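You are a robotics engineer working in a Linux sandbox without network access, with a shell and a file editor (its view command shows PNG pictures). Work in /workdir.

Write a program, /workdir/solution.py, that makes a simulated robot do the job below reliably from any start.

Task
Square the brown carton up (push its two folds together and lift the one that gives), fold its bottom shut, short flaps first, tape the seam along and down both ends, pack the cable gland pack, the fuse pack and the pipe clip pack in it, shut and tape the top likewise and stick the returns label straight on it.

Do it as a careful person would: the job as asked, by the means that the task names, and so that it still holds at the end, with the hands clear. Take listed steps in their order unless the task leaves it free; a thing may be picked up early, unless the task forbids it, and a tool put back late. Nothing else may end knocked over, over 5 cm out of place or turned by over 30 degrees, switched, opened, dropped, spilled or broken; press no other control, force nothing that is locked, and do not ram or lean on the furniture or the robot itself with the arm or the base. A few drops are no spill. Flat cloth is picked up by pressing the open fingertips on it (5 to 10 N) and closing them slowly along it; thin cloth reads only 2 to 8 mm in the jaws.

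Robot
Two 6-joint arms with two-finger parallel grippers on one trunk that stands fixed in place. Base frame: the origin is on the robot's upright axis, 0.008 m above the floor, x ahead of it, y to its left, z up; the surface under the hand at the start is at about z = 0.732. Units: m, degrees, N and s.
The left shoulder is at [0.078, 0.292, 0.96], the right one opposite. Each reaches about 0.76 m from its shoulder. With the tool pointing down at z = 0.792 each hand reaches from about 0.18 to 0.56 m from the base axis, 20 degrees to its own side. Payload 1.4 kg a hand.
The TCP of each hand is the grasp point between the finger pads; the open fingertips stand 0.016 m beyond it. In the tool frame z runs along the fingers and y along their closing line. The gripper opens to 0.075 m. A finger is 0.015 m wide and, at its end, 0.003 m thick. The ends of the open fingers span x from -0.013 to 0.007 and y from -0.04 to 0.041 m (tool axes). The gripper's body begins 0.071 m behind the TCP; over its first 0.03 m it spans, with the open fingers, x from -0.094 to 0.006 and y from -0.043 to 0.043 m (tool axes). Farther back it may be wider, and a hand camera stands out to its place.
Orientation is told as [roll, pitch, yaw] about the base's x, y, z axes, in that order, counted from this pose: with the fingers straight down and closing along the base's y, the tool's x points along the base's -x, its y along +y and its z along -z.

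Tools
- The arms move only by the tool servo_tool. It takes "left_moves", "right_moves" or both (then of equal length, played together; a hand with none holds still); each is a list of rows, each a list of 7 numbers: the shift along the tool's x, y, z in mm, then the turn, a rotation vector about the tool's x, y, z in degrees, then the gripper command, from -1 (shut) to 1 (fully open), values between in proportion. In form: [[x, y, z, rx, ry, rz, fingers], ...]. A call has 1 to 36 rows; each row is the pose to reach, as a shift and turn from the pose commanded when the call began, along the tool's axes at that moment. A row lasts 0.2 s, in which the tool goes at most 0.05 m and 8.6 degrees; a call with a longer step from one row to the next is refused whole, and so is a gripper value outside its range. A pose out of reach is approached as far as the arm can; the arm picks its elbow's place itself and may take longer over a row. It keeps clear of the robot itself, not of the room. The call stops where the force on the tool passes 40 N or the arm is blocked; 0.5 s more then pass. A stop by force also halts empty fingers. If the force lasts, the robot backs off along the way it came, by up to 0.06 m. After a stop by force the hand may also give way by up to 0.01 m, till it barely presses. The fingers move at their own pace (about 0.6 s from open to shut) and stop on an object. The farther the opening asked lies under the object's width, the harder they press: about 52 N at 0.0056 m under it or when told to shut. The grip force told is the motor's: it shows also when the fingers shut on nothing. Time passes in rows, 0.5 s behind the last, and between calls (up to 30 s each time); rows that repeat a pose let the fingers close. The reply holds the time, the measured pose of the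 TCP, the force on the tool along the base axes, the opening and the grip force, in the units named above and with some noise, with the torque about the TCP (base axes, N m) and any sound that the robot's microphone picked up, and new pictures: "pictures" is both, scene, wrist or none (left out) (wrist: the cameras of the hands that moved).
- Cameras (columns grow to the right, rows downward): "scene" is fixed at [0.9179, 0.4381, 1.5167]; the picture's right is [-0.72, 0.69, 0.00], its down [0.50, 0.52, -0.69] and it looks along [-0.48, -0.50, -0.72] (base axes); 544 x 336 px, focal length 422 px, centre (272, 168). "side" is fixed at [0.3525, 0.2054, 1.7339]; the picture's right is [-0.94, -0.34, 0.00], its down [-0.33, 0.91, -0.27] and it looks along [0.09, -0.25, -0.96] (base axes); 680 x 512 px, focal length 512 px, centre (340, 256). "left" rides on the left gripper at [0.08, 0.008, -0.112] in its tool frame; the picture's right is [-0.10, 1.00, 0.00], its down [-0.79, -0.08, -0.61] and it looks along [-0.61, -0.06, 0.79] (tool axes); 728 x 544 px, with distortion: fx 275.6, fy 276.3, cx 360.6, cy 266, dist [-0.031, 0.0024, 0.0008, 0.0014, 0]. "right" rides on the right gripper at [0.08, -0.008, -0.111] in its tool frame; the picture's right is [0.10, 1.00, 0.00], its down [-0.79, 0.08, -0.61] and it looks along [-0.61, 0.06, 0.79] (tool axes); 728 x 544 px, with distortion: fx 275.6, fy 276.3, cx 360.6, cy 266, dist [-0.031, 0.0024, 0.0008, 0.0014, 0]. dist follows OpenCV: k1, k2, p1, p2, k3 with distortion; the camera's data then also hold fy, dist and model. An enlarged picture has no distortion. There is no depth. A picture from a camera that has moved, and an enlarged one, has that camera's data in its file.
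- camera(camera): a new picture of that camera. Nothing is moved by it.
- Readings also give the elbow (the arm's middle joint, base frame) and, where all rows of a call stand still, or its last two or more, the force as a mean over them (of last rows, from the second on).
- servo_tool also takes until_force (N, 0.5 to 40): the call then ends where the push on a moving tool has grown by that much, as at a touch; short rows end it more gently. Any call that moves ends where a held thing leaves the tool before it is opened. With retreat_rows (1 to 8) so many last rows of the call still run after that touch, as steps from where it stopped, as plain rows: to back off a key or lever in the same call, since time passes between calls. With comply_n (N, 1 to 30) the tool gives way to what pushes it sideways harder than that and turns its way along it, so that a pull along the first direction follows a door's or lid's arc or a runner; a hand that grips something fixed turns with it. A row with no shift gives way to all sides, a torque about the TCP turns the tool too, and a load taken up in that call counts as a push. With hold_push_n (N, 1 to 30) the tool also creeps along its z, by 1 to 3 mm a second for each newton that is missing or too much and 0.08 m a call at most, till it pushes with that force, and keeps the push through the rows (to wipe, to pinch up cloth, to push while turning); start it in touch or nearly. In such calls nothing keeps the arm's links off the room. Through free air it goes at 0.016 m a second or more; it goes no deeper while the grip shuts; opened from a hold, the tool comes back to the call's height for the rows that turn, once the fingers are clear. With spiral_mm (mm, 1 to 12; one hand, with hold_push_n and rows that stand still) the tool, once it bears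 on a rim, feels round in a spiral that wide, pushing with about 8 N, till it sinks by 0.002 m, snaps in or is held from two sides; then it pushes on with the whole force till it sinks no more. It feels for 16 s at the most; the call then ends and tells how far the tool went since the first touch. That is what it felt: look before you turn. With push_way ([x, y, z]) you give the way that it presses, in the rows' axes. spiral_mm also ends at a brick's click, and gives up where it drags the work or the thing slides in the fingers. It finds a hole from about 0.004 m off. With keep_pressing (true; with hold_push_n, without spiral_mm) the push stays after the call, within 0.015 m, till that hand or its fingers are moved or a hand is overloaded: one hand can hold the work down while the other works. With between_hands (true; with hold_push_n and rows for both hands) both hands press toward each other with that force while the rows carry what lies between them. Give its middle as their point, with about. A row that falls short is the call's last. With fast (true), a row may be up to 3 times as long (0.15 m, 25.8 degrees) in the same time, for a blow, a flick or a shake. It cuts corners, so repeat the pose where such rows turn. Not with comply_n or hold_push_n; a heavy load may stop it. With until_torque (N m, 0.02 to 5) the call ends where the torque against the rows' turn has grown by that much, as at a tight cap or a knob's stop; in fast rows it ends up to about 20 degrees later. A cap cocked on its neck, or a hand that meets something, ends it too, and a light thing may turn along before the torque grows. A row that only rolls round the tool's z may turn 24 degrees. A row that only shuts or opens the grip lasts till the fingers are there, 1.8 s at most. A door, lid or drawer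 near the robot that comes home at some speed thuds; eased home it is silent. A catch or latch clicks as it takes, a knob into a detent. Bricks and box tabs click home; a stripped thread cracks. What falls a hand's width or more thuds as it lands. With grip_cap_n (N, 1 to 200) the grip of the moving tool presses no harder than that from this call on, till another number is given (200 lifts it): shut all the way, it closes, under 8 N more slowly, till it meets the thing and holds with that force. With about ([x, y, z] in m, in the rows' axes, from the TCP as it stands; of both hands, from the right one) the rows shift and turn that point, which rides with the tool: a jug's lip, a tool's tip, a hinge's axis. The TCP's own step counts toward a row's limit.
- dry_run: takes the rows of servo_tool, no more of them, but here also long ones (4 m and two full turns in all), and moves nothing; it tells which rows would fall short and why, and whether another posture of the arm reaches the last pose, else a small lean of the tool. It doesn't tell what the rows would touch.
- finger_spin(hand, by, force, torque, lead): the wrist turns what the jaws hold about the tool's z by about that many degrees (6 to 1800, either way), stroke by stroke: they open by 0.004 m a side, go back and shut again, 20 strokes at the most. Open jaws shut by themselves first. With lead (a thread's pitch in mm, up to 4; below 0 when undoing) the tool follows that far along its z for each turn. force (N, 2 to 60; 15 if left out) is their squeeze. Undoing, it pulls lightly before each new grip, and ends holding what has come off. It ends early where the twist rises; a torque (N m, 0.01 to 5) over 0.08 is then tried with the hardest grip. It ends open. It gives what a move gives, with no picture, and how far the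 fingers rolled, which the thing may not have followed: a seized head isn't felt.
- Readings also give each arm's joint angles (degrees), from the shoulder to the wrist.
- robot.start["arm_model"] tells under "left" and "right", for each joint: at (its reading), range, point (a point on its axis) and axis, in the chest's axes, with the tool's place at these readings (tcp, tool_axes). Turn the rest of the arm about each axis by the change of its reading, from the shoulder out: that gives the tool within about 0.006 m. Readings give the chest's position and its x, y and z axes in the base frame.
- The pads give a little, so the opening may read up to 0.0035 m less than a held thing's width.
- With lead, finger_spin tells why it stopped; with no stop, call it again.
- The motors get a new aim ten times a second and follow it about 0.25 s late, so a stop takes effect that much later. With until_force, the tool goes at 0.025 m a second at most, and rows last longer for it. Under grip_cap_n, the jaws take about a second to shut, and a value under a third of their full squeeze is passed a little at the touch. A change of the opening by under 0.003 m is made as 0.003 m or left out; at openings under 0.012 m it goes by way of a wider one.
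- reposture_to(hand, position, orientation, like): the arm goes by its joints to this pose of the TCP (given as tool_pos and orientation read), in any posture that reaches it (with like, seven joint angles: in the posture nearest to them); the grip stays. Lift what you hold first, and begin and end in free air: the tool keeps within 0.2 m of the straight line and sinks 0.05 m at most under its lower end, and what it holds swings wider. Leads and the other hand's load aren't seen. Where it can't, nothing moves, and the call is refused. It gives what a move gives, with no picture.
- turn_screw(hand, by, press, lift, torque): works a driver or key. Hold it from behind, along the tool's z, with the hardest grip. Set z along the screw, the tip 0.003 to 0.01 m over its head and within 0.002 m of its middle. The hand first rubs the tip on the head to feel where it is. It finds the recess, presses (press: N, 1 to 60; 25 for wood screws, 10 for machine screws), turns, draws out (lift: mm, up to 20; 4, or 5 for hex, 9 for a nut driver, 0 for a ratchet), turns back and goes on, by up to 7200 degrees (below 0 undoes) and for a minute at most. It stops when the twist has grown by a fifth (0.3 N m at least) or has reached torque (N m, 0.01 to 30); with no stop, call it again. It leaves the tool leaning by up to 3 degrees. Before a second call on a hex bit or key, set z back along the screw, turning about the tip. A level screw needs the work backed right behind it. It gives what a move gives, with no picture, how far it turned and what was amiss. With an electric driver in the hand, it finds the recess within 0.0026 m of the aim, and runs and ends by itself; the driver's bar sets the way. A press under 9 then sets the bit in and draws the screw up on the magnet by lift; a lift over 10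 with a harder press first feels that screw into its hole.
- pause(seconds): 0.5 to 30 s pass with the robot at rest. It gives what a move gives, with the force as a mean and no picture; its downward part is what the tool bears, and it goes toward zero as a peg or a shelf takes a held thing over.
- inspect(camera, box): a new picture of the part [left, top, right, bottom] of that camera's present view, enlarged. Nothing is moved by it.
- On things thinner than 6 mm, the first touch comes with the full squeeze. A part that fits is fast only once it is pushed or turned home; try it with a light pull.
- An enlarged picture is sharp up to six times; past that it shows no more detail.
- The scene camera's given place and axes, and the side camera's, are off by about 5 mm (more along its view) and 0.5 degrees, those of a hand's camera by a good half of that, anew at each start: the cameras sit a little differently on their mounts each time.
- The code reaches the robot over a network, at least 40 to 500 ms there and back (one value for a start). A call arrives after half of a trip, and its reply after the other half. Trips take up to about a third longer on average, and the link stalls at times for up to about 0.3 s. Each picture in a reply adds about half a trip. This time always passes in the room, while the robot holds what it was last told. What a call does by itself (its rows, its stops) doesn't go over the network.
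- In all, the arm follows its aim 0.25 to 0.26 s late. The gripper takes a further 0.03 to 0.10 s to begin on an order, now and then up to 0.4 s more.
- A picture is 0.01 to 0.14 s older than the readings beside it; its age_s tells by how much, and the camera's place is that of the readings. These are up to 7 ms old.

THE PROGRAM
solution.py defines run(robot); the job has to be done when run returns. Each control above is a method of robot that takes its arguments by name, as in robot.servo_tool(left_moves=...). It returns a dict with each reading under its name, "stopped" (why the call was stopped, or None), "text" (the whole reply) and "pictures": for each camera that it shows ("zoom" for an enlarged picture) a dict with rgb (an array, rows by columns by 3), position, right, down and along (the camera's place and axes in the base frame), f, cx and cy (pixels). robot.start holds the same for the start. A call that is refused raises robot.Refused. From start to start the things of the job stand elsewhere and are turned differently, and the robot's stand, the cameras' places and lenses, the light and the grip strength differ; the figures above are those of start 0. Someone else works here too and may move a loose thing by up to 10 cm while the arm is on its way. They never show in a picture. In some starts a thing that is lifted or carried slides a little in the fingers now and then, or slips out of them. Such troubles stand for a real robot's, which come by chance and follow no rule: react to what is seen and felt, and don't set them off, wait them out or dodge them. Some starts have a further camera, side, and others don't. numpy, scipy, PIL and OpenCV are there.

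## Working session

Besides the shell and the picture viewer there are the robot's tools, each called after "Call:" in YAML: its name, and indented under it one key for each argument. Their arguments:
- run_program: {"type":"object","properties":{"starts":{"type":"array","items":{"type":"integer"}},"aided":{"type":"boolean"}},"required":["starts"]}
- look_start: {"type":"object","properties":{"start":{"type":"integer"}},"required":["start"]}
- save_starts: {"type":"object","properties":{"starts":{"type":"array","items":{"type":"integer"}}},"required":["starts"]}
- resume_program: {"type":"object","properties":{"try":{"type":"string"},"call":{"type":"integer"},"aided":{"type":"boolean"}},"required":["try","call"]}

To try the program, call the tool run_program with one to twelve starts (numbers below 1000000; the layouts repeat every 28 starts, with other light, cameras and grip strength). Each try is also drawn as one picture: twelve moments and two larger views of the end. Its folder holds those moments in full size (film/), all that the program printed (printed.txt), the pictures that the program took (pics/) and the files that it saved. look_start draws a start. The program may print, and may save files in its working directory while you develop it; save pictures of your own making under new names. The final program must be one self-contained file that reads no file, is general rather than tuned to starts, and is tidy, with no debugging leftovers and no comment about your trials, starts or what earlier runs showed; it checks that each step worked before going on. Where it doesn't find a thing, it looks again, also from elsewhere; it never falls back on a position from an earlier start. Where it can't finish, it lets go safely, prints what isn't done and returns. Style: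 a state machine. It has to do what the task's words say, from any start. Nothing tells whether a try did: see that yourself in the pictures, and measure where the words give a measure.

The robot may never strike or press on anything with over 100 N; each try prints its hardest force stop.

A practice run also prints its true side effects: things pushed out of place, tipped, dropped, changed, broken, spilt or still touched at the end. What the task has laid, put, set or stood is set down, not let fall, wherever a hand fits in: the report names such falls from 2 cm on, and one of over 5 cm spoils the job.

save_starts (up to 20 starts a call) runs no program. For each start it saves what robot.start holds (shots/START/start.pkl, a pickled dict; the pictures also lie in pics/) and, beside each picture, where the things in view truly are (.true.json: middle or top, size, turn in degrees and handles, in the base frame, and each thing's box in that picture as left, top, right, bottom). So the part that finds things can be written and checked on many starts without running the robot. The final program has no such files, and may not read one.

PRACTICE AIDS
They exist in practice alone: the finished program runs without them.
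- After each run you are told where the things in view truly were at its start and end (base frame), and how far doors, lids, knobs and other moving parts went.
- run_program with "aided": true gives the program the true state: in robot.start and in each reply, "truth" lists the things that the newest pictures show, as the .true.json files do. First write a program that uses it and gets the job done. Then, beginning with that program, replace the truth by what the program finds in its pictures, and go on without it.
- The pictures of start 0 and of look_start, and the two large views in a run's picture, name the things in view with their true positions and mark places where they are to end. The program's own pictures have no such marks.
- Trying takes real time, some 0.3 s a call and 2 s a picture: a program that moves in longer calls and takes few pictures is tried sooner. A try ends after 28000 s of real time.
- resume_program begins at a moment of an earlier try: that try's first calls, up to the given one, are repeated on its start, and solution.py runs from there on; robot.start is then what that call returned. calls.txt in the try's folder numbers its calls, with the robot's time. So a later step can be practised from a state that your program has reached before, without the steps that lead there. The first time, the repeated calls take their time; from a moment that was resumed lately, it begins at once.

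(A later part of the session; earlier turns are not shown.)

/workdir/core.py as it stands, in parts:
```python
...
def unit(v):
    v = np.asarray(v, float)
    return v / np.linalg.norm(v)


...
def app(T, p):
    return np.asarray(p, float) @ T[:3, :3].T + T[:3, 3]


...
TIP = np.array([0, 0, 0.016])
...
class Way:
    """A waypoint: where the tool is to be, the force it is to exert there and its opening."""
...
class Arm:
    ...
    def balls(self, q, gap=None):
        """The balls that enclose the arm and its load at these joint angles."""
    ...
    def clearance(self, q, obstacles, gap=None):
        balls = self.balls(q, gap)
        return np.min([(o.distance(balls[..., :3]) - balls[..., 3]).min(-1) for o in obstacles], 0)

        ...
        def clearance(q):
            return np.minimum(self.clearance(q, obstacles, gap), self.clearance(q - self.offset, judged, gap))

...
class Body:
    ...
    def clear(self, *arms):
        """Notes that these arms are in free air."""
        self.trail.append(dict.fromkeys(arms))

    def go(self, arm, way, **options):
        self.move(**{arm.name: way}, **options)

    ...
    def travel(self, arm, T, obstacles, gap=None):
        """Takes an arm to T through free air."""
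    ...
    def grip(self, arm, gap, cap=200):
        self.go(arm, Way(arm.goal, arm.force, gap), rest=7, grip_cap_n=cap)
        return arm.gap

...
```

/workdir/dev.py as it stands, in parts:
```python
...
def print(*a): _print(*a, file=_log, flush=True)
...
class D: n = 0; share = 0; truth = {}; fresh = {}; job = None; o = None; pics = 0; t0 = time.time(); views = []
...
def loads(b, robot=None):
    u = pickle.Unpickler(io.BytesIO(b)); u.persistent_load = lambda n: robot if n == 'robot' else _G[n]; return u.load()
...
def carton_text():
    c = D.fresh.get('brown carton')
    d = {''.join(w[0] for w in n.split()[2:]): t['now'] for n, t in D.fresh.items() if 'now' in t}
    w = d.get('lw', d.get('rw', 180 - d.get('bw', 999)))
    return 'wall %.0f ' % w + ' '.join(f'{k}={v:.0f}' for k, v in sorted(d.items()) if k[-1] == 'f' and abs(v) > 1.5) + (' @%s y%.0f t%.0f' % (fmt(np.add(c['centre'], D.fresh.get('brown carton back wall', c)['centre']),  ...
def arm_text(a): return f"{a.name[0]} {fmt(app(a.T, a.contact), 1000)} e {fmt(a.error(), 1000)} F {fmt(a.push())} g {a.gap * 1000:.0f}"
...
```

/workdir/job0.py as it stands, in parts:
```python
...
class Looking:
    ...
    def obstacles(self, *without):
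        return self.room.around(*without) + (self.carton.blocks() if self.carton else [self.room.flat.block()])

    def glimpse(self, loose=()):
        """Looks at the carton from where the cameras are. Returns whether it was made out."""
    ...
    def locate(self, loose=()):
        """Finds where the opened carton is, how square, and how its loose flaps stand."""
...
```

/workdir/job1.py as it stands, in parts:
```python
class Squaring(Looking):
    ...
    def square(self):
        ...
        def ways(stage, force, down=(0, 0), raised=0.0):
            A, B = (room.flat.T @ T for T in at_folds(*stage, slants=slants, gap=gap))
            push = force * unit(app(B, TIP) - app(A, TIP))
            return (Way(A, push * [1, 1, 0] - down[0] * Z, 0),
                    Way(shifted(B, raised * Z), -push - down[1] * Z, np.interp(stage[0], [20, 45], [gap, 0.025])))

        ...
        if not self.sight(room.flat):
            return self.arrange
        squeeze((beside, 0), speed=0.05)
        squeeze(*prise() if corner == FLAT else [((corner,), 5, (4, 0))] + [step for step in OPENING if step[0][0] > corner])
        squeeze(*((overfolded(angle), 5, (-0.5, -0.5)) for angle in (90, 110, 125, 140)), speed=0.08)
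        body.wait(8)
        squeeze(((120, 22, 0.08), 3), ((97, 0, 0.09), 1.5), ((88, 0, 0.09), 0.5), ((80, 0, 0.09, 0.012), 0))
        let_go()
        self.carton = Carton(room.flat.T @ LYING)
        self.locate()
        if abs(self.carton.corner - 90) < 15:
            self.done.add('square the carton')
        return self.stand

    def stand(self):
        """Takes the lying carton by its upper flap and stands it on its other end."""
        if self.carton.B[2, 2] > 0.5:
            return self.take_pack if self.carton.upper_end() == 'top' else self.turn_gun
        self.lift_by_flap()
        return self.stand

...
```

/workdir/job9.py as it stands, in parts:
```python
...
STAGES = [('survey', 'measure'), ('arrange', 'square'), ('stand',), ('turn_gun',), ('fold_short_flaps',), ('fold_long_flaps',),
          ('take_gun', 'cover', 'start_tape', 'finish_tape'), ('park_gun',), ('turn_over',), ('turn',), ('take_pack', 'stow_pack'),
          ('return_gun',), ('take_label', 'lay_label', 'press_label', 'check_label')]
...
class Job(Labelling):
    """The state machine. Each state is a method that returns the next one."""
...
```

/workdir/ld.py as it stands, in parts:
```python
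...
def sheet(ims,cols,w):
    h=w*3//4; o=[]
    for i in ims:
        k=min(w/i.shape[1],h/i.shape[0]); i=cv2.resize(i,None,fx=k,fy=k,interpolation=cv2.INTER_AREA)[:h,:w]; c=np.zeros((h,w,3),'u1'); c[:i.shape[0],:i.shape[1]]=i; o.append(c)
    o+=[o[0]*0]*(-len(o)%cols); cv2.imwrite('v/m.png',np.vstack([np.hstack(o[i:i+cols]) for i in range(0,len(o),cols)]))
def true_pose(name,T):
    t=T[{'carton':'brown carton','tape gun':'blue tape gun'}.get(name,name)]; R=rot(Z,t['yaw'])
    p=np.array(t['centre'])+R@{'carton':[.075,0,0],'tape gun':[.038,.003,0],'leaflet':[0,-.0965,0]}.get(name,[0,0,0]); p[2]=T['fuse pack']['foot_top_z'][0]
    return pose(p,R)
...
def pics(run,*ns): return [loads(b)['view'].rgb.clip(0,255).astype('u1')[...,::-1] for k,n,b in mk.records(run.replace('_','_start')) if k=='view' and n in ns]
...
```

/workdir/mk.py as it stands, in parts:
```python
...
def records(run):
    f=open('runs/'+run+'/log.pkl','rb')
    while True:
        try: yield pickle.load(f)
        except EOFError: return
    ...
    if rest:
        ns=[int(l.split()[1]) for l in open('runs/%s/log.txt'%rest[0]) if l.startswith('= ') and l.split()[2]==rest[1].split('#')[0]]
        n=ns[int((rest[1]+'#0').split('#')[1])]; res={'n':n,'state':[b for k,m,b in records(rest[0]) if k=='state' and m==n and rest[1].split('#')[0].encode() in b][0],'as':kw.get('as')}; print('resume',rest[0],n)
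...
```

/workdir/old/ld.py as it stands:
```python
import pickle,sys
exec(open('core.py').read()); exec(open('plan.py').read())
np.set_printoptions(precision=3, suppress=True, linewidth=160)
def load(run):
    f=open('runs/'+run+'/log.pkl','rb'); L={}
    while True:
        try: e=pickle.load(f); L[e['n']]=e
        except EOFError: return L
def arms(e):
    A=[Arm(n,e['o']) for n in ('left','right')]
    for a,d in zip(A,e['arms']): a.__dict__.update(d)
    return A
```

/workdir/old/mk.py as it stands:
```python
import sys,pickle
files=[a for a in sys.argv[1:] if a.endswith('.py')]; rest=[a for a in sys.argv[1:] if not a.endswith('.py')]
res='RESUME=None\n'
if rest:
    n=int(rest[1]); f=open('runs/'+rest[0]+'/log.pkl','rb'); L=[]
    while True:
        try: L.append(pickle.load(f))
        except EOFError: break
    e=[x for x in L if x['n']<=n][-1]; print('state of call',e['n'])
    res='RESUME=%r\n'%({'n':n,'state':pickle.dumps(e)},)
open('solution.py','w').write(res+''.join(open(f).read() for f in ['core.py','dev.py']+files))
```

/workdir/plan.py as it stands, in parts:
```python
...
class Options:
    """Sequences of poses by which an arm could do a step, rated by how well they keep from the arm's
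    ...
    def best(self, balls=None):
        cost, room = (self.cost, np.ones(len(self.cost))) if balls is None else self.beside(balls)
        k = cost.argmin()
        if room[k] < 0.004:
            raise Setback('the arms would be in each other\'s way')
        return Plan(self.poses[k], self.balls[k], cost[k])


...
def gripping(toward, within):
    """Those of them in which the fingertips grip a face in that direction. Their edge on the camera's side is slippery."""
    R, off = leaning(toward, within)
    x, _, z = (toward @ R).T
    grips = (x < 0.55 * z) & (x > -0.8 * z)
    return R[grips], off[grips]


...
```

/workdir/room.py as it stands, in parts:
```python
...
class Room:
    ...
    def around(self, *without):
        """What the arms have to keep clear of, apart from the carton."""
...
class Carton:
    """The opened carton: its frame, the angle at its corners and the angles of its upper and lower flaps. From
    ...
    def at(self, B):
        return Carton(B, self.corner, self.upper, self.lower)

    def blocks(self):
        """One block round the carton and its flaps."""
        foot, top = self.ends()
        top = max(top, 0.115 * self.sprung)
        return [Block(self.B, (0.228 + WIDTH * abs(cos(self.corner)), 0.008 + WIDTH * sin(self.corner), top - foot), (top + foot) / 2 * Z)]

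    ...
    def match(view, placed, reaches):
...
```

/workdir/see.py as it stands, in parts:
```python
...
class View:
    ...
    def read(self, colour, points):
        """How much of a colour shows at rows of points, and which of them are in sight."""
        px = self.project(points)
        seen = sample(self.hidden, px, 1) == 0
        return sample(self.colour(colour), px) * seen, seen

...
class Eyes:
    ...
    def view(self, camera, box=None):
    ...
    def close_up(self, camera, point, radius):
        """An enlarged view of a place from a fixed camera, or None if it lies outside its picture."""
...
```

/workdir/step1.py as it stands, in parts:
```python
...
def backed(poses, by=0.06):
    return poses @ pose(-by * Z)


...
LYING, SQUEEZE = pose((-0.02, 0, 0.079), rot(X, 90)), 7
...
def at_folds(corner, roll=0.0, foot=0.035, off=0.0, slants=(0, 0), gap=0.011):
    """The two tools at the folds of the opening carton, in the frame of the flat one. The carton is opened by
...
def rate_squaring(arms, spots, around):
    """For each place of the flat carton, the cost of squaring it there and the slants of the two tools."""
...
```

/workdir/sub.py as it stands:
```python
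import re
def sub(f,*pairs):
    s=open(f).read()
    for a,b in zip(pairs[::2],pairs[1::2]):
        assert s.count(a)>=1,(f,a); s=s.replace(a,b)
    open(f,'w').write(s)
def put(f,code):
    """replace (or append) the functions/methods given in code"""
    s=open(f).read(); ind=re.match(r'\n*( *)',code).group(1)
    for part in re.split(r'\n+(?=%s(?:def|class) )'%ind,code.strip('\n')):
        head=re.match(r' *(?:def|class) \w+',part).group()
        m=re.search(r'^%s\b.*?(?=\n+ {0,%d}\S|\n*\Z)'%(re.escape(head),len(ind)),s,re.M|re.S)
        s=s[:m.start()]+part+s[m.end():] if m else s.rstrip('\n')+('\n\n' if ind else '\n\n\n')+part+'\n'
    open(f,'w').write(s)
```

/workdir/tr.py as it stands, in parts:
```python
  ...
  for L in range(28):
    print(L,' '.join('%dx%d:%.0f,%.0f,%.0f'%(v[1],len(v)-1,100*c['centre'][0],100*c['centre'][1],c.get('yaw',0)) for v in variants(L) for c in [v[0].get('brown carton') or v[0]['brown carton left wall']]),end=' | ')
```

View /workdir/v/m.png

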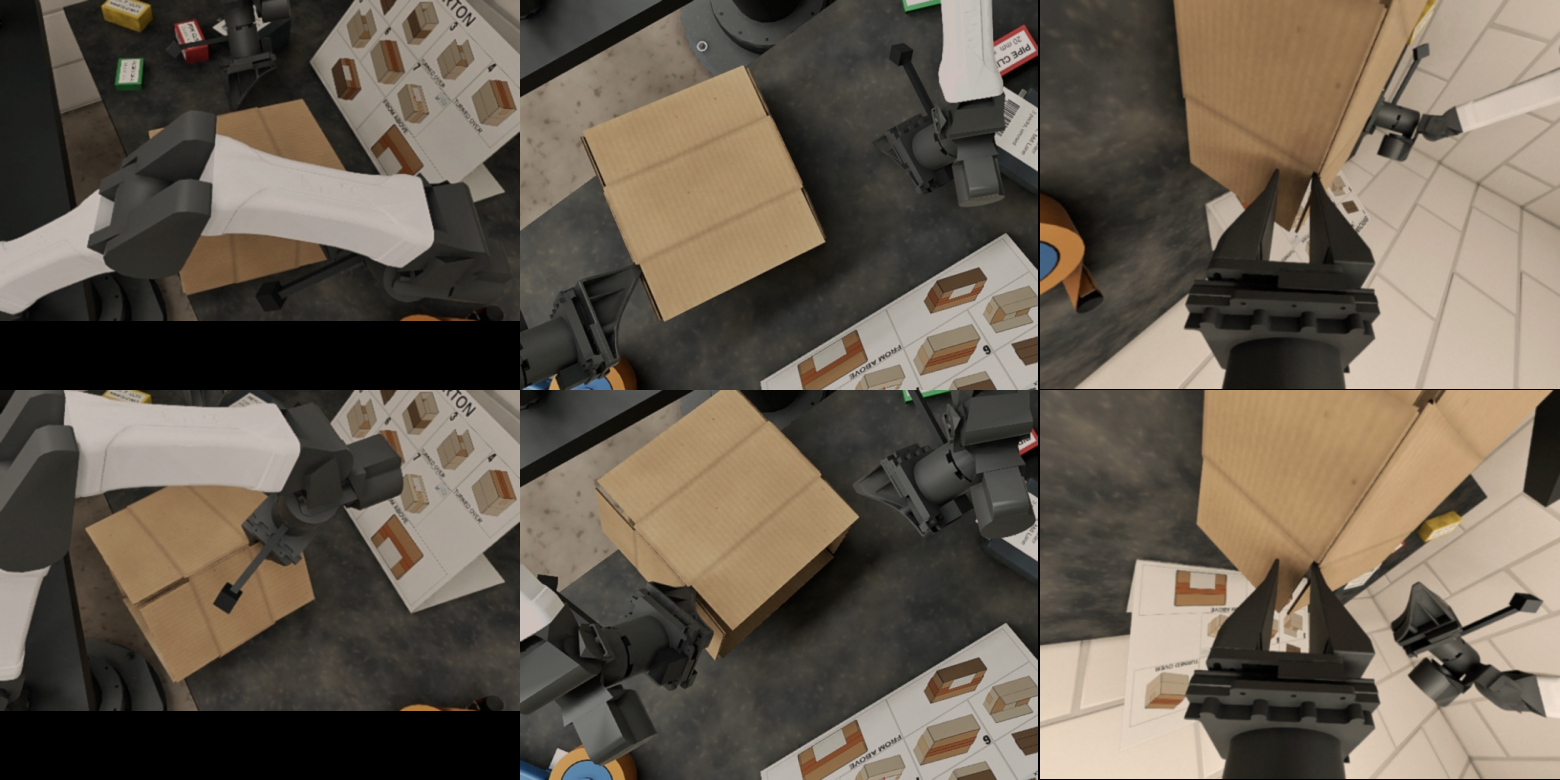

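```bash
cd /workdir && cat > t.py <<'E'
import glob,re,os,numpy as np
for d in sorted(glob.glob('runs/1[1-3]*_start*')):
    if not os.path.exists(d+'/log.txt'): continue
    seq=[];
    for l in open(d+'/log.txt'):
        m=re.match(r'\s+\d+ (squeeze|let_go) l (\S+) e (\S+) F (\S+) g \S+ \| r (\S+) e (\S+) F (\S+) g (\S+)',l)
        if m:
            seq.append([np.array(eval(x)) for x in m.groups()[1:]])
            if m.group(1)=='let_go':
                if len(seq)==21:
                    print(d[5:].replace('start',''),'g%2d'%seq[0][6],'span',' '.join('%3.0f'%np.linalg.norm(s[0]-s[3]) for s in seq[3:19]),'| ez',' '.join('%3d'%s[4][2] for s in seq[15:19]),'| z0 %d'%(seq[3][3][2]-seq[3][0][2]))
                seq=[]
        elif l.startswith('='): seq=[]
E
python3 t.py
```

```text
110_27 g11 span 369 365 356 355 355 345 336 322 300 253 200 159 150 179 247 273 | ez   6   1  -2   2 | z0 9
110_57 g 6 span 367 365 354 354 352 340 330 317 296 253 200 160 151 179 245 265 | ez  10   8   3   3 | z0 5
110_66 g11 span 368 365 355 352 349 341 332 319 299 252 199 166 162 181 240 268 | ez   1   3   0   1 | z0 7
110_68 g11 span 370 367 357 354 355 344 336 322 299 253 202 164 151 184 246 269 | ez   4  -2  -3  -2 | z0 5
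110_69 g11 span 369 366 359 359 357 347 335 324 301 257 206 165 162 184 245 271 | ez   1   1  -2   0 | z0 8
110_73 g11 span 366 364 356 355 352 344 334 320 300 256 203 163 153 184 246 272 | ez   3  -2  -1  -1 | z0 7
110_74 g11 span 370 366 359 359 357 349 337 324 301 254 205 165 160 186 248 270 | ez   5   0  -3   0 | z0 6
119_27 g11 span 368 365 356 354 357 346 335 320 299 250 196 156 148 179 247 271 | ez   6   0  -3   0 | z0 9
119_57 g11 span 369 365 358 357 353 345 333 325 302 254 201 164 161 181 243 271 | ez   1  -1  -3   1 | z0 5
119_69 g11 span 368 365 357 357 355 344 334 325 303 258 206 169 149 183 247 274 | ez   3   1  -1   1 | z0 7
119_71 g11 span 369 369 361 361 356 346 334 324 304 259 209 170 160 189 248 272 | ez   3  -1  -3  -1 | z0 5
119_75 g11 span 368 365 355 356 357 349 335 321 298 252 201 163 152 181 244 272 | ez   4  -1  -4   0 | z0 8
119_76 g11 span 373 371 363 358 357 352 337 322 302 254 202 165 154 186 247 272 | ez   3   0  -6   1 | z0 2
119_90 g11 span 369 368 358 358 354 346 335 323 302 257 205 166 160 184 249 273 | ez   2  -2  -1  -2 | z0 10
124_77 g11 span 368 367 358 357 357 350 335 321 299 255 203 166 151 183 248 270 | ez   5  -1  -3   0 | z0 2
124_78 g11 span 368 367 355 352 353 344 332 320 298 252 200 162 150 183 246 269 | ez   1   2  -1   0 | z0 4
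124_79 g11 span 372 370 361 359 359 345 334 320 295 251 200 163 154 182 244 270 | ez   5  -2  -6   2 | z0 1
124_80 g11 span 369 365 355 354 355 346 333 321 300 255 204 165 150 184 248 269 | ez   2   1  -2  -1 | z0 5
124_81 g11 span 366 364 352 349 351 347 335 322 300 251 202 163 150 182 244 273 | ez   3   2   1   2 | z0 5
124_86 g11 span 369 366 356 354 352 345 336 322 302 258 204 163 160 182 246 268 | ez   2   2  -2   0 | z0 4
124_87 g11 span 368 365 355 354 354 345 334 322 300 254 217 202 181 199 241 270 | ez -10  -5  -2   3 | z0 2
134_82 g11 span 368 367 356 354 353 343 332 321 301 254 201 163 161 184 242 270 | ez   3   1  -1   0 | z0 1
134_83 g11 span 368 366 357 356 354 348 334 322 298 256 202 165 161 183 242 270 | ez   2   1  -2   1 | z0 7
134_84 g11 span 370 367 357 355 355 348 336 323 303 255 219 202 167 191 243 269 | ez  -7   4   1   0 | z0 1
134_85 g11 span 367 365 355 353 353 343 334 323 301 255 203 161 158 182 246 272 | ez   2   1  -1   1 | z0 7
134_88 g11 span 370 367 358 357 358 349 334 321 298 255 204 166 163 185 244 273 | ez   2   1  -3   1 | z0 6
134_89 g11 span 369 367 358 358 357 347 333 319 296 253 202 164 151 182 246 271 | ez   2   0  -4   0 | z0 4
134_92 g11 span 368 364 354 352 351 343 331 319 299 253 201 162 150 182 246 270 | ez   2   2  -2   1 | z0 2
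134_94 g11 span 368 365 355 354 357 348 337 321 299 251 198 159 152 181 240 270 | ez   4   0  -6   1 | z0 6
137_101 g11 span 368 366 356 354 351 342 333 320 297 253 214 198 177 198 246 268 | ez -14  -7  -4   4 | z0 5
137_102 g11 span 370 366 357 357 356 345 334 322 299 252 202 164 162 187 245 271 | ez   3   1  -2  -1 | z0 3
137_104 g14 span 373 372 362 360 360 351 334 320 297 254 202 167 165 184 246 271 | ez   1   0  -5   1 | z0 2
137_106 g11 span 368 364 352 351 352 343 329 317 296 256 204 162 151 182 246 271 | ez   4   3  -3   1 | z0 1
137_98 g11 span 370 367 357 356 356 347 336 324 301 252 204 164 160 180 245 268 | ez   4   3   0   1 | z0 4
137_99 g11 span 369 366 356 355 355 348 335 322 302 253 204 162 156 183 240 270 | ez   4   0  -6  -1 | z0 3
```

```bash
cd /workdir && cat > t.py <<'E'
exec(open('ld.py').read())
a=pics('137_99',108,118); b=[]
import os
for run in ('137_98','137_102'):
    n=[int(l.split()[0]) for l in open('runs/%s/log.txt'%run.replace('_','_start')) if ' let_go ' in l][-1]
    b+=pics(run,*range(n,n+5))[-1:]
sheet([cv2.resize(i[170:340,260:486],None,fx=3,fy=3,interpolation=cv2.INTER_CUBIC) for i in a+b],2,660)
E
python3 t.py
```

```text
(no output)
```

View /workdir/v/m.png

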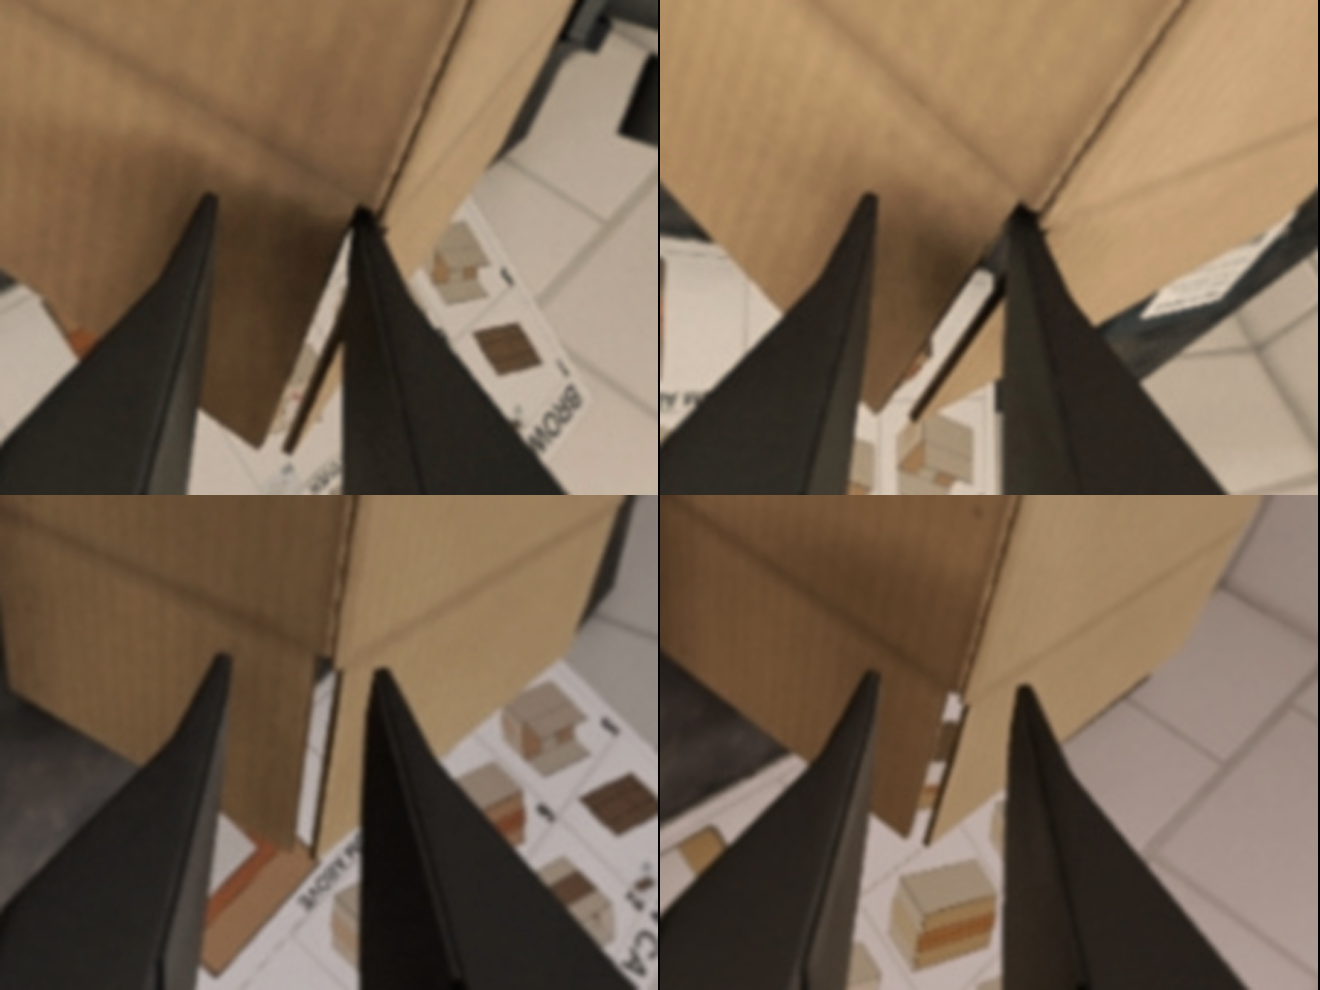

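```bash
cd /workdir && cat > t.py <<'E'
exec(open('ld.py').read())
import os
for d in sorted(glob.glob('runs/1[23][47]_start*')):
    run=d[5:]
    ns=[int(l.split()[0]) for l in open(d+'/log.txt') if ' let_go ' in l]
    if not ns: continue
    o=[[],[]]; 
    for k,n,b in mk.records(run):
        if n>ns[-1]: break
        if k=='move' and n>=ns[-1]-20:
            e=loads(b); t=[e['truth'][x] for x in ('brown carton back wall','brown carton left wall','brown carton right wall','brown carton') if x in e['fresh']]
            f=[e['truth'][x] for x in ('brown carton back top flap','brown carton back wall') if x in e['fresh']]
            if len(f)<2: o[0].append('  .'); o[1].append('  .'); continue
            ax=unit(np.subtract(f[0]['centre'],f[1]['centre']))
            for i in (0,1): o[i].append('%3.0f'%(1000*(app(e['arms'][i].T,TIP)-f[1]['centre'])@ax))
    print(run[:3],run[9:].ljust(3),'L',' '.join(o[0][2::3]),' R',' '.join(o[1][2:]))
E
python3 t.py
```

```text
124 77  L   2   4   3   3  -0   3  R  -5  -5  -7  -6  -6  -4  -4  -1   0  -1  -1  -3  -3  -0   4   4   5  -6
124 78  L   .   .   .   .  -4  -4  R   .   .   .   .   .   .   .   .   .   .   .  -3  -1  -3  -1  -1   1   .
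124 79  L   .   .   4   3   6   3  R   .   .   .   .   .   7   9   6   .   9   2   6   7   2   3   7   8   .
124 80  L   .   .   .   .   1   3  R   .   .   .   .   .   .   .   .   .   .   8   4   5   1   2   5   7   .
124 81  L -14   .   .   .  -9 -12  R -10   .   .   .   .   .   .   .   .   .   . -11  -9  -8  -7  -5  -6   .
124 86  L   .   .   .   2   2   1  R   .   .   .   .   .   .   .   .   9  11  18  12   7   1   4   5   7   1
124 87  L   .   .   .  -4  -8 -19  R   .   .   .   .   .   .   .   .   .  -4   0 -18 -24 -22 -22 -22 -22 -27
134 82  L  -8 -11 -10  -8  -7   7  R  -4  -6  -5  -4  -4  -3  -2  -1  -1  -1  -2  -4  -5   4   6   7   6   5
134 83  L  -6  -6  -6  -3  -3  -4  R  -5  -4  -5  -5  -4  -4  -4  -3  -4  -2   3   2  -3  -6  -2  -2   0  -2
134 84  L  -7  -9  -8  -2  -5  -6  R  -4  -3  -3  -2  -1  -0   1  -3  -1  -3  -4 -18   3  -6  -8  -7  -7 -12
134 85  L  -6  -5  -2  -1  -1   2  R   3   1   2   3   3   3   4   3   4   4   7   7   1  13   1  -1   0   0
134 88  L   .   .   .   3   4   4  R   .   .   .   .   .   .   .   .   .   9  10   6   4   3   4   5   7   .
134 89  L   .   .   .   .  -8   .  R   .   .   .   .   .   .   .   .   .   .   1  -5  -5  -7   .   .   .   .
134 92  L   .   .   .   .  -3  -4  R   .   .   .   .   .   .   .   .   .   .   0  -0  -0  -1   0   1   1   .
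134 94  L  -7  -5  -5  -4  -5  -0  R  -6  -6  -3  -3  -2  -1   0  -1  -3   1  -0  -2  -0   2   1   5   6  -4
137 101 L   9   .   .   7   4   0  R   7   8   .   .   8   8   .   .   .  12  12  -2  -6  -6  -6  -5  -5 -11
137 102 L  -7  -5  -6  -4  -5   4  R  -8  -8  -9  -9  -8  -7  -5  -4  -5   3   4   6  -1   6  -8  -7  -9 -15
137 104 L   .   .  -7  -7  -3  -5  R   .   .   .   .   .   .  -3   .   .  10  10   8  10   2   2   7   9   1
137 106 L   .   .   .   .   1  -1  R   .   .   .   .   .   .   .   .   .   .   4   7   4   2   3   3   4   .
137 98  L  -5  -6  -6  -3  -3  17  R  -3  -3  -4  -4  -2  -1  -1   1   0  -1   8   3   3  14  16  15  16  16
137 99  L   .   .   .   .  55  60  R   .   .   .   .   .   .   .   .   .   .   3  51  54  56  58  58  57  57
```

```bash
cd /workdir && python3 - <<'E'
from sub import *
sub('job1.py','''        self.carton = Carton(room.flat.T @ LYING)
        self.locate()
''','''        self.carton = Carton(room.flat.T @ LYING)
        if not self.glimpse() or self.right.clearance(self.right.q, self.carton.blocks()) < 0.015:
            self.pull_free(ways((90, 0, 0.09), 0)[1].T)
''','''    def stand(self):
''','''    def pull_free(self, T):
        """The carton comes along with the right hand if a fingertip is caught between two flaps. That hand then
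        returns to its pose at the fold, and the left one holds the carton down while the finger is drawn out."""
        body, (left, right) = self.body, self.body.arms
        self.carton = Carton(self.room.flat.T @ LYING)
        body.go(right, T, speed=0.06)
        R, off = gripping(-Z, 70)
        poses = at(app(self.carton.B, [(0.02, 0.079 + up, 0) for up in (0.04, 0)]), R)
        above, on = Options(left, poses, [self.obstacles()] * 2, 0, off).best(right.balls(right.q)[None]).poses
        body.travel(left, above, self.obstacles(), 0)
        body.go(left, [on, Way(on, -10 * Z)], speed=0.05)
        body.go(right, backed(T, 0.07), speed=0.04)
        body.go(left, [on, above], speed=0.06)
        body.clear(left, right)
        self.locate()

    def stand(self):
''')
E
python3 mk.py until=turn_gun 137_start99 square; grep -n "class Carton" -A32 room.py | cut -d- -f2-
```

```text
resume 137_start99 76
208:class Carton:
    """The opened carton: its frame, the angle at its corners and the angles of its upper and lower flaps. From
    being lifted until it is seen again, there are other poses in which it may have come to rest. Likewise its
    flaps may have sprung up after a setback."""

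    def __init__(self, B, corner=90.0, upper=OPENED, lower=OPENED):
        self.B, self.corner, self.upper, self.lower = B, corner, upper, lower
        self.others, self.sprung = [], False

    def pieces(self):
        return carton_pieces(self.B, self.upper, self.lower, self.corner)

    def ends(self):
        """How far down and up it extends in its own frame."""
        return [sign * (0.0525 + 0.074 * max(0, cos(min(angles)))) for sign, angles in ((-1, self.lower), (1, self.upper))]

    def with_flaps(self, angles):
        """The angles of the upper flaps, with some of them changed."""
        return [angles.get(side, angle) for side, angle in enumerate(self.upper)]

    def upper_end(self):
        return 'top' if self.lower == SHUT else 'bottom'

    def at(self, B):
        return Carton(B, self.corner, self.upper, self.lower)

    def blocks(self):
        """One block round the carton and its flaps."""
        foot, top = self.ends()
        top = max(top, 0.115 * self.sprung)
        return [Block(self.B, (0.228 + WIDTH * abs(cos(self.corner)), 0.008 + WIDTH * sin(self.corner), top - foot), (top + foot) / 2 * Z)]

    def find(self, views, loose):
```

Call:
resume_program:
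  try: "137_start99"
  call: 76
  aided: true

```text
start 99: the program ran to its end; ended at 182 s after 50 calls; force stops 0; side effects: none; picture: runs/140_start99/film.png
truly, at the start (base frame, m): brown carton middle [0.476, -0.08, 0.732], turned -91.0 degrees; cable gland pack middle [0.307, 0.097, 0.75], turned -174.0 degrees; brown carton inside top [0.432, -0.079, 0.809], turned -91.0 degrees; fuse pack middle [0.309, 0.205, 0.74], turned -107.0 degrees; pipe clip pack middle [0.458, 0.253, 0.749], turned -90.0 degrees; returns label middle [0.566, 0.209, 0.806], turned -63.0 degrees; brown carton front bottom flap middle [0.387, -0.079, 0.732], turned to 0.0 degrees (shut 90.0, open 0.0); brown carton back bottom flap middle [0.385, -0.229, 0.741], turned to 0.0 degrees (shut 90.0, open 0.0); brown carton left bottom flap middle [0.392, -0.044, 0.739], turned to 0.0 degrees (shut 90.0, open 0.0); brown carton right bottom flap middle [0.389, -0.264, 0.735], turned to -0.0 degrees (shut 90.0, open 0.0); brown carton back wall middle [0.474, -0.23, 0.741], turned to 178.0 degrees (shut 90.0, open 0.0); brown carton left wall middle [0.477, -0.045, 0.739], turned to 2.0 degrees (shut 90.0, open 0.0); brown carton right wall middle [0.474, -0.265, 0.735], turned to 2.0 degrees (shut 90.0, open 0.0); brown carton left top flap middle [0.562, -0.046, 0.739], turned to 0.0 degrees (shut 90.0, open 0.0); brown carton front top flap middle [0.565, -0.081, 0.732], turned to 0.0 degrees (shut 90.0, open 0.0); brown carton back top flap middle [0.563, -0.231, 0.741], turned to 0.0 degrees (shut 90.0, open 0.0)
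truly, at the end (base frame, m): brown carton middle [0.381, -0.14, 0.857], turned -46.0 degrees; cable gland pack middle [0.344, 0.397, 0.75], turned 135.0 degrees; brown carton inside top [0.436, -0.087, 0.901], turned -46.0 degrees; fuse pack middle [0.309, 0.205, 0.74], turned -107.0 degrees; pipe clip pack middle [0.458, 0.253, 0.749], turned -90.0 degrees; returns label middle [0.566, 0.209, 0.806], turned -63.0 degrees; brown carton back bottom flap middle [0.492, -0.033, 0.946], turned to -1.4 degrees (shut 90.0, open 0.0); brown carton left bottom flap middle [0.358, -0.007, 0.942], turned to 0.0 degrees (shut 90.0, open 0.0); brown carton back wall middle [0.491, -0.033, 0.857], turned to 90.4 degrees (shut 90.0, open 0.0); brown carton front bottom flap middle [0.381, -0.14, 0.946], turned to 0.2 degrees (shut 90.0, open 0.0); brown carton right bottom flap middle [0.514, -0.167, 0.942], turned to 0.0 degrees (shut 90.0, open 0.0); brown carton left wall middle [0.358, -0.007, 0.857], turned to 89.6 degrees (shut 90.0, open 0.0); brown carton right wall middle [0.515, -0.167, 0.857], turned to 89.6 degrees (shut 90.0, open 0.0); brown carton back top flap middle [0.491, -0.033, 0.768], turned to 0.0 degrees (shut 90.0, open 0.0); brown carton left top flap middle [0.358, -0.007, 0.772], turned to -0.0 degrees (shut 90.0, open 0.0); brown carton front top flap middle [0.382, -0.14, 0.768], turned to 1.4 degrees (shut 90.0, open 0.0)
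truly, parts that move: brown carton front bottom flap turns from 90 (shut) to 0 (open) degrees: 0 at the start, 0 to 0.2 on the way, 0.2 at the end; brown carton back bottom flap turns from 90 (shut) to 0 (open) degrees: 0 at the start, -8 to 0 on the way, -1.4 at the end; brown carton left bottom flap turns from 90 (shut) to 0 (open) degrees: 0 at the start, 0 to 0 on the way, 0 at the end; brown carton right bottom flap turns from 90 (shut) to 0 (open) degrees: -0 at the start, -0 to -0 on the way, 0 at the end; brown carton back wall turns from 90 (shut) to 0 (open) degrees: 178 at the start, 45 to 178 on the way, 90.4 at the end; brown carton left wall turns from 90 (shut) to 0 (open) degrees: 2 at the start, 2 to 135 on the way, 89.6 at the end; brown carton right wall turns from 90 (shut) to 0 (open) degrees: 2 at the start, 2 to 135 on the way, 89.6 at the end; brown carton left top flap turns from 90 (shut) to 0 (open) degrees: 0 at the start, 0 to 0 on the way, -0 at the end
```

```bash
cd /workdir && W=150 ./lg 140_99 96 200 "settle"
```

```text
  96 squeeze l 476,-9,822 e -3,-11,-1 F -1,-1,3 g 0 | r 472,-202,887 e -4,9,1 F 1,3,-0 g 25
  97 squeeze l 472,-31,855 e -6,-11,2 F -0,-2,1 g 0 | r 473,-190,888 e -3,10,2 F 0,2,0 g 25
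  98 squeeze l 476,-39,873 e -2,8,-8 F -0,-7,0 g 0 | r 477,-189,888 e 1,1,3 F 1,5,-0 g 25
  100 squeeze l 475,-34,816 e -3,-8,0 F 0,-0,0 g 0 | r 473,-203,884 e -3,7,-0 F -0,-0,-0 g 25
  101 squeeze l 478,-24,734 e -1,-3,2 F 0,-1,-1 g 0 | r 473,-220,878 e -3,4,-5 F -0,-1,0 g 25
  102 squeeze l 478,-20,733 e -1,0,0 F -0,-1,-1 g 0 | r 474,-244,885 e -1,2,0 F -0,-1,0 g 25
  103 squeeze l 480,-16,731 e 1,-6,5 F -0,1,-2 g 0 | r 475,-278,888 e 0,-0,-0 F -0,-0,-0 g 25
  104 let_go l 474,18,764 e -5,-3,-2 F -0,2,1 g 0 | r 468,-315,921 e -1,1,1 F -0,-1,-0 g 25
~ 108 carton 0.8515981735159818 4 share 0.85 469,-134,811 y-92.3 c91 0,0,0,0
= 108 stand 104s wall 92  @472,-133,809 y-92 t0
  109 travel r 308,-302,1021 e 1,-2,-1 F -0,0,1 g 0
  111 travel l 324,-135,883 e 1,3,-3 F -2,1,1 g 50
~ 115 carton 0.9274447949526814 4 share 0.93 469,-133,811 y-92.0 c91 0,0,0,0
  116 lift_by_flap l 372,-141,886 e -2,-1,-4 F 2,-2,-0 g 18
  117 grip l 374,-143,899 e 1,-3,9 F 1,-1,-1 g 3
  118 lift_by_flap l 504,-37,974 e -1,-0,1 F 0,-0,0 g 3
  119 lift_by_flap l 504,-41,957 e 3,-1,3 F 0,-0,-0 g 3
  120 lift_by_flap l 503,-40,953 e 1,0,0 F -0,0,0 g 13
  121 grip l 503,-40,952 e 1,0,-1 F -0,0,0 g 50
  122 lift_by_flap l 471,-6,1003 e -1,-0,-4 F -1,1,2 g 50
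~ 126 carton 0.688504326328801 4 share 0.69 435,-85,858 y-45.3 c90 0,0,0,0
~ 126 carton 0.6868811881188119 4 share 0.69 435,-85,858 y-45.3 c90 0,0,0,0
~ 126 carton 0.0 4 share 0.13 469,-133,811 y-92.0 c90 0,0,0,0
= 126 stand 131s wall 90  @436,-87,857 y-46 t90
= 126 turn_gun 131s wall 90  @436,-87,857 y-46 t90
Not done: fold the bottom, tape the bottom, pack the cable gland pack, pack the fuse pack, pack the pipe clip pack, fold the top, tape the top, put th
= end 126 131s wall 90  @436,-87,857 y-46 t90
```

```bash
cd /workdir && cat > x1.py <<'E'
def exp(self):
    body, left, right, room = self.body, self.left, self.right, self.room
    slants = rate_squaring(body.arms, room.flat.T[None], room.around(*room.packs))[1][0]
    self.carton = Carton(room.flat.T @ LYING)
    if not self.glimpse() or self.right.clearance(self.right.q, self.carton.blocks()) < 0.015:
        self.pull_free(room.flat.T @ at_folds(90, 0, 0.09, slants=slants)[1])
    return self.stand
Job.exp = exp
STAGES.append(('exp',))
E
python3 mk.py until=turn_gun 137_start99 square as=exp at=104 x1.py
```

```text
resume 137_start99 76
```

Call:
resume_program:
  try: "137_start99"
  call: 104
  aided: true

```text
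start 99: the program ran to its end; ended at 255 s after 78 calls; force stops 0; side effects: none; picture: runs/141_start99/film.png
truly, at the start (base frame, m): brown carton middle [0.476, -0.08, 0.732], turned -91.0 degrees; cable gland pack middle [0.307, 0.097, 0.75], turned -174.0 degrees; brown carton inside top [0.432, -0.079, 0.809], turned -91.0 degrees; fuse pack middle [0.309, 0.205, 0.74], turned -107.0 degrees; pipe clip pack middle [0.458, 0.253, 0.749], turned -90.0 degrees; returns label middle [0.566, 0.209, 0.806], turned -63.0 degrees; brown carton front bottom flap middle [0.387, -0.079, 0.732], turned to 0.0 degrees (shut 90.0, open 0.0); brown carton back bottom flap middle [0.385, -0.229, 0.741], turned to 0.0 degrees (shut 90.0, open 0.0); brown carton left bottom flap middle [0.392, -0.044, 0.739], turned to 0.0 degrees (shut 90.0, open 0.0); brown carton right bottom flap middle [0.389, -0.264, 0.735], turned to -0.0 degrees (shut 90.0, open 0.0); brown carton back wall middle [0.474, -0.23, 0.741], turned to 178.0 degrees (shut 90.0, open 0.0); brown carton left wall middle [0.477, -0.045, 0.739], turned to 2.0 degrees (shut 90.0, open 0.0); brown carton right wall middle [0.474, -0.265, 0.735], turned to 2.0 degrees (shut 90.0, open 0.0); brown carton left top flap middle [0.562, -0.046, 0.739], turned to 0.0 degrees (shut 90.0, open 0.0); brown carton front top flap middle [0.565, -0.081, 0.732], turned to 0.0 degrees (shut 90.0, open 0.0); brown carton back top flap middle [0.563, -0.231, 0.741], turned to 0.0 degrees (shut 90.0, open 0.0)
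truly, at the end (base frame, m): brown carton middle [0.333, -0.191, 0.732], turned -70.0 degrees; cable gland pack middle [0.344, 0.397, 0.75], turned 135.0 degrees; brown carton inside top [0.291, -0.206, 0.809], turned -70.0 degrees; fuse pack middle [0.309, 0.205, 0.74], turned -107.0 degrees; pipe clip pack middle [0.458, 0.253, 0.749], turned -90.0 degrees; returns label middle [0.566, 0.209, 0.806], turned -63.0 degrees; brown carton back bottom flap middle [0.273, -0.286, 0.869], turned to 0.1 degrees (shut 90.0, open 0.0); brown carton back wall middle [0.356, -0.255, 0.869], turned to 117.3 degrees (shut 90.0, open 0.0); brown carton back top flap middle [0.44, -0.225, 0.869], turned to 0.8 degrees (shut 90.0, open 0.0); brown carton right bottom flap middle [0.303, -0.357, 0.8], turned to 0.0 degrees (shut 90.0, open 0.0); brown carton right wall middle [0.383, -0.328, 0.8], turned to 62.7 degrees (shut 90.0, open 0.0); brown carton right top flap middle [0.462, -0.299, 0.8], turned to 1.2 degrees (shut 90.0, open 0.0); brown carton left bottom flap middle [0.227, -0.147, 0.802], turned to 0.0 degrees (shut 90.0, open 0.0); brown carton left wall middle [0.307, -0.118, 0.802], turned to 62.7 degrees (shut 90.0, open 0.0); brown carton front bottom flap middle [0.25, -0.221, 0.733], turned to 0.7 degrees (shut 90.0, open 0.0); brown carton left top flap middle [0.387, -0.09, 0.801], turned to 1.3 degrees (shut 90.0, open 0.0)
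truly, parts that move: brown carton front bottom flap turns from 90 (shut) to 0 (open) degrees: 0 at the start, 0 to 0.8 on the way, 0.7 at the end; brown carton back bottom flap turns from 90 (shut) to 0 (open) degrees: 0 at the start, 0 to 0.1 on the way, 0.1 at the end; brown carton left bottom flap turns from 90 (shut) to 0 (open) degrees: 0 at the start, 0 to 0 on the way, 0 at the end; brown carton right bottom flap turns from 90 (shut) to 0 (open) degrees: -0 at the start, -0 to -0 on the way, 0 at the end; brown carton back wall turns from 90 (shut) to 0 (open) degrees: 178 at the start, 45 to 178 on the way, 117.3 at the end; brown carton left wall turns from 90 (shut) to 0 (open) degrees: 2 at the start, 2 to 135 on the way, 62.7 at the end; brown carton right wall turns from 90 (shut) to 0 (open) degrees: 2 at the start, 2 to 135 on the way, 62.7 at the end; brown carton left top flap turns from 90 (shut) to 0 (open) degrees: 0 at the start, 0 to 2.4 on the way, 1.3 at the end
```

```bash
cd /workdir && W=150 ./lg 141_99 96 135 "settle"
```

```text
= 104 exp 39s wall 85 
~ 108 carton 0.0 4 share 0.44 472,-135,811 y-90.7 c90 0,0,0,0
  109 pull_free r 475,-244,880 e -1,-2,-4 F 0,1,0 g 26
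  110 travel l 473,-154,930 e 1,1,0 F 1,-1,-1 g 0
  111 pull_free l 474,-156,889 e 2,-1,-1 F 1,-1,-12 g 0
  112 pull_free r 466,-289,906 e -2,9,-21 F -0,-6,7 g 26
  113 pull_free l 468,-156,924 e -4,-1,-6 F -1,2,3 g 0
~ 117 carton 0.0 4 share 0.35 472,-135,811 y-90.7 c90 0,0,0,0
  118 travel l 449,-48,932 e -1,-1,-3 F -0,1,1 g 0
~ 122 carton 0.0 4 share 0.44 472,-135,811 y-90.7 c90 0,0,0,0
  123 travel r 437,-221,933 e 2,1,0 F -0,0,-2 g 26
~ 127 carton 0.0 4 share 0.36 472,-135,811 y-90.7 c90 0,0,0,0
!SETBACK 127 the carton is not as it should be ['exp:2813', 'pull_free:2118', 'locate:1883']
exp: the carton is not as it should be
  128 come_away l 449,-48,932 e -1,-1,-3 F -0,1,1 g 0 | r 437,-221,933 e 2,1,0 F -0,0,-2 g 26
  129 travel l 306,298,1022 e -2,-2,0 F -0,1,-1 g 0
  130 travel r 306,-300,1023 e -2,0,1 F -0,-0,-1 g 0
= 130 exp 74s wall 90  @332,-178,809 y-61 t0
~ 134 carton 0.7032967032967034 4 share 0.70 329,-179,811 y-60.6 c90 0,0,0,0
= 134 stand 77s wall 90  @332,-178,809 y-61 t0
  135 travel l 260,-56,829 e 0,2,-2 F 0,-2,-1 g 0
```

```bash
cd /workdir && cat > x1.py <<'E'
def exp(self):
    body, left, right, room = self.body, self.left, self.right, self.room
    slants = rate_squaring(body.arms, room.flat.T[None], room.around(*room.packs))[1][0]
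    self.carton = Carton(room.flat.T @ LYING)
    T = room.flat.T @ at_folds(90, 0, 0.09, slants=slants)[1]
    def show(): self.eyes.view('right', [320, 190, 440, 280]); print('!X', D.n, D.o.get('right_grasp_force'), D.o.get('right_finger_gap'))
    show()
    body.go(right, T, speed=0.06); show()
    self.eyes.close_up('side', app(right.T, TIP), 0.08)
    body.grip(right, 0.05); show()
    body.go(right, backed(T, 0.06), speed=0.05); show()
    self.eyes.close_up('side', app(right.T, TIP), 0.08)
    self.glimpse()
Job.exp = exp
STAGES.append(('exp',))
E
python3 mk.py 137_start99 square as=exp at=104 x1.py
```

```text
resume 137_start99 76
```

Call:
resume_program:
  try: "137_start99"
  call: 104
  aided: true

```text
start 99: the program ran to its end; ended at 165 s after 13 calls; force stops 0; side effects: pk carton right top is still touched; pk carton back is still touched; picture: runs/142_start99/film.png
truly, at the start (base frame, m): brown carton middle [0.476, -0.08, 0.732], turned -91.0 degrees; cable gland pack middle [0.307, 0.097, 0.75], turned -174.0 degrees; brown carton inside top [0.432, -0.079, 0.809], turned -91.0 degrees; fuse pack middle [0.309, 0.205, 0.74], turned -107.0 degrees; pipe clip pack middle [0.458, 0.253, 0.749], turned -90.0 degrees; returns label middle [0.566, 0.209, 0.806], turned -63.0 degrees; brown carton front bottom flap middle [0.387, -0.079, 0.732], turned to 0.0 degrees (shut 90.0, open 0.0); brown carton back bottom flap middle [0.385, -0.229, 0.741], turned to 0.0 degrees (shut 90.0, open 0.0); brown carton left bottom flap middle [0.392, -0.044, 0.739], turned to 0.0 degrees (shut 90.0, open 0.0); brown carton right bottom flap middle [0.389, -0.264, 0.735], turned to -0.0 degrees (shut 90.0, open 0.0); brown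 carton back wall middle [0.474, -0.23, 0.741], turned to 178.0 degrees (shut 90.0, open 0.0); brown carton left wall middle [0.477, -0.045, 0.739], turned to 2.0 degrees (shut 90.0, open 0.0); brown carton right wall middle [0.474, -0.265, 0.735], turned to 2.0 degrees (shut 90.0, open 0.0); brown carton left top flap middle [0.562, -0.046, 0.739], turned to 0.0 degrees (shut 90.0, open 0.0); brown carton front top flap middle [0.565, -0.081, 0.732], turned to 0.0 degrees (shut 90.0, open 0.0); brown carton back top flap middle [0.563, -0.231, 0.741], turned to 0.0 degrees (shut 90.0, open 0.0)
truly, at the end (base frame, m): brown carton middle [0.42, -0.189, 0.761], turned -94.0 degrees; cable gland pack middle [0.344, 0.397, 0.75], turned 135.0 degrees; fuse pack middle [0.309, 0.205, 0.74], turned -107.0 degrees; pipe clip pack middle [0.458, 0.253, 0.749], turned -90.0 degrees; returns label middle [0.566, 0.209, 0.806], turned -63.0 degrees; brown carton right top flap middle [0.496, -0.291, 0.868], turned to -0.4 degrees (shut 90.0, open 0.0); brown carton right wall middle [0.411, -0.285, 0.866], turned to 83.8 degrees (shut 90.0, open 0.0); brown carton left wall middle [0.427, -0.069, 0.809], turned to 83.8 degrees (shut 90.0, open 0.0); brown carton left top flap middle [0.512, -0.076, 0.811], turned to 1.4 degrees (shut 90.0, open 0.0); brown carton back top flap middle [0.507, -0.172, 0.915], turned to -0.0 degrees (shut 90.0, open 0.0); brown carton back wall middle [0.418, -0.165, 0.913], turned to 96.2 degrees (shut 90.0, open 0.0); brown carton right bottom flap middle [0.326, -0.279, 0.864], turned to -0.0 degrees (shut 90.0, open 0.0); brown carton left bottom flap middle [0.343, -0.064, 0.807], turned to 0.0 degrees (shut 90.0, open 0.0); brown carton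 back bottom flap middle [0.33, -0.159, 0.911], turned to 0.0 degrees (shut 90.0, open 0.0); brown carton front top flap middle [0.509, -0.195, 0.764], turned to 0.0 degrees (shut 90.0, open 0.0); label feeder middle [0.589, 0.221, 0.768], turned -63.0 degrees
truly, parts that move: brown carton front bottom flap turns from 90 (shut) to 0 (open) degrees: 0 at the start, 0 to 0 on the way, 0 at the end; brown carton back bottom flap turns from 90 (shut) to 0 (open) degrees: 0 at the start, 0 to 0 on the way, 0 at the end; brown carton left bottom flap turns from 90 (shut) to 0 (open) degrees: 0 at the start, 0 to 0 on the way, 0 at the end; brown carton right bottom flap turns from 90 (shut) to 0 (open) degrees: -0 at the start, -0 to -0 on the way, -0 at the end; brown carton back wall turns from 90 (shut) to 0 (open) degrees: 178 at the start, 86.4 to 178 on the way, 96.2 at the end; brown carton left wall turns from 90 (shut) to 0 (open) degrees: 2 at the start, 2 to 93.6 on the way, 83.8 at the end; brown carton right wall turns from 90 (shut) to 0 (open) degrees: 2 at the start, 2 to 93.6 on the way, 83.8 at the end; brown carton left top flap turns from 90 (shut) to 0 (open) degrees: 0 at the start, 0 to 1.4 on the way, 1.4 at the end
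```

```bash
cd /workdir && W=150 ./lg 142_99 96 135 "settle"; cat > t.py <<'E'
exec(open('ld.py').read())
sheet(pics('142_99',*range(105,114))[:6],3,520)
E
python3 t.py
```

```text
= 104 exp 1s wall 85  @422,-206,832 y-95 t12
!X 105 None None
  106 exp r 475,-245,881 e -1,-2,-3 F 1,1,0 g 26
!X 107 None None
  109 grip r 476,-245,881 e 0,-3,-3 F 0,1,0 g 50
!X 110 None None
  111 exp r 468,-291,919 e -1,-1,-2 F -0,-0,0 g 50
!X 112 None None
~ 117 carton 0.0 4 share 0.43 472,-135,811 y-90.7 c90 0,0,0,0
Not done: square the carton, fold the bottom, tape the bottom, pack the cable gland pack, pack the fuse pack, pack the pipe clip pack, fold the top, t
= end 117 13s wall 84  @419,-177,837 y-94 t15
```

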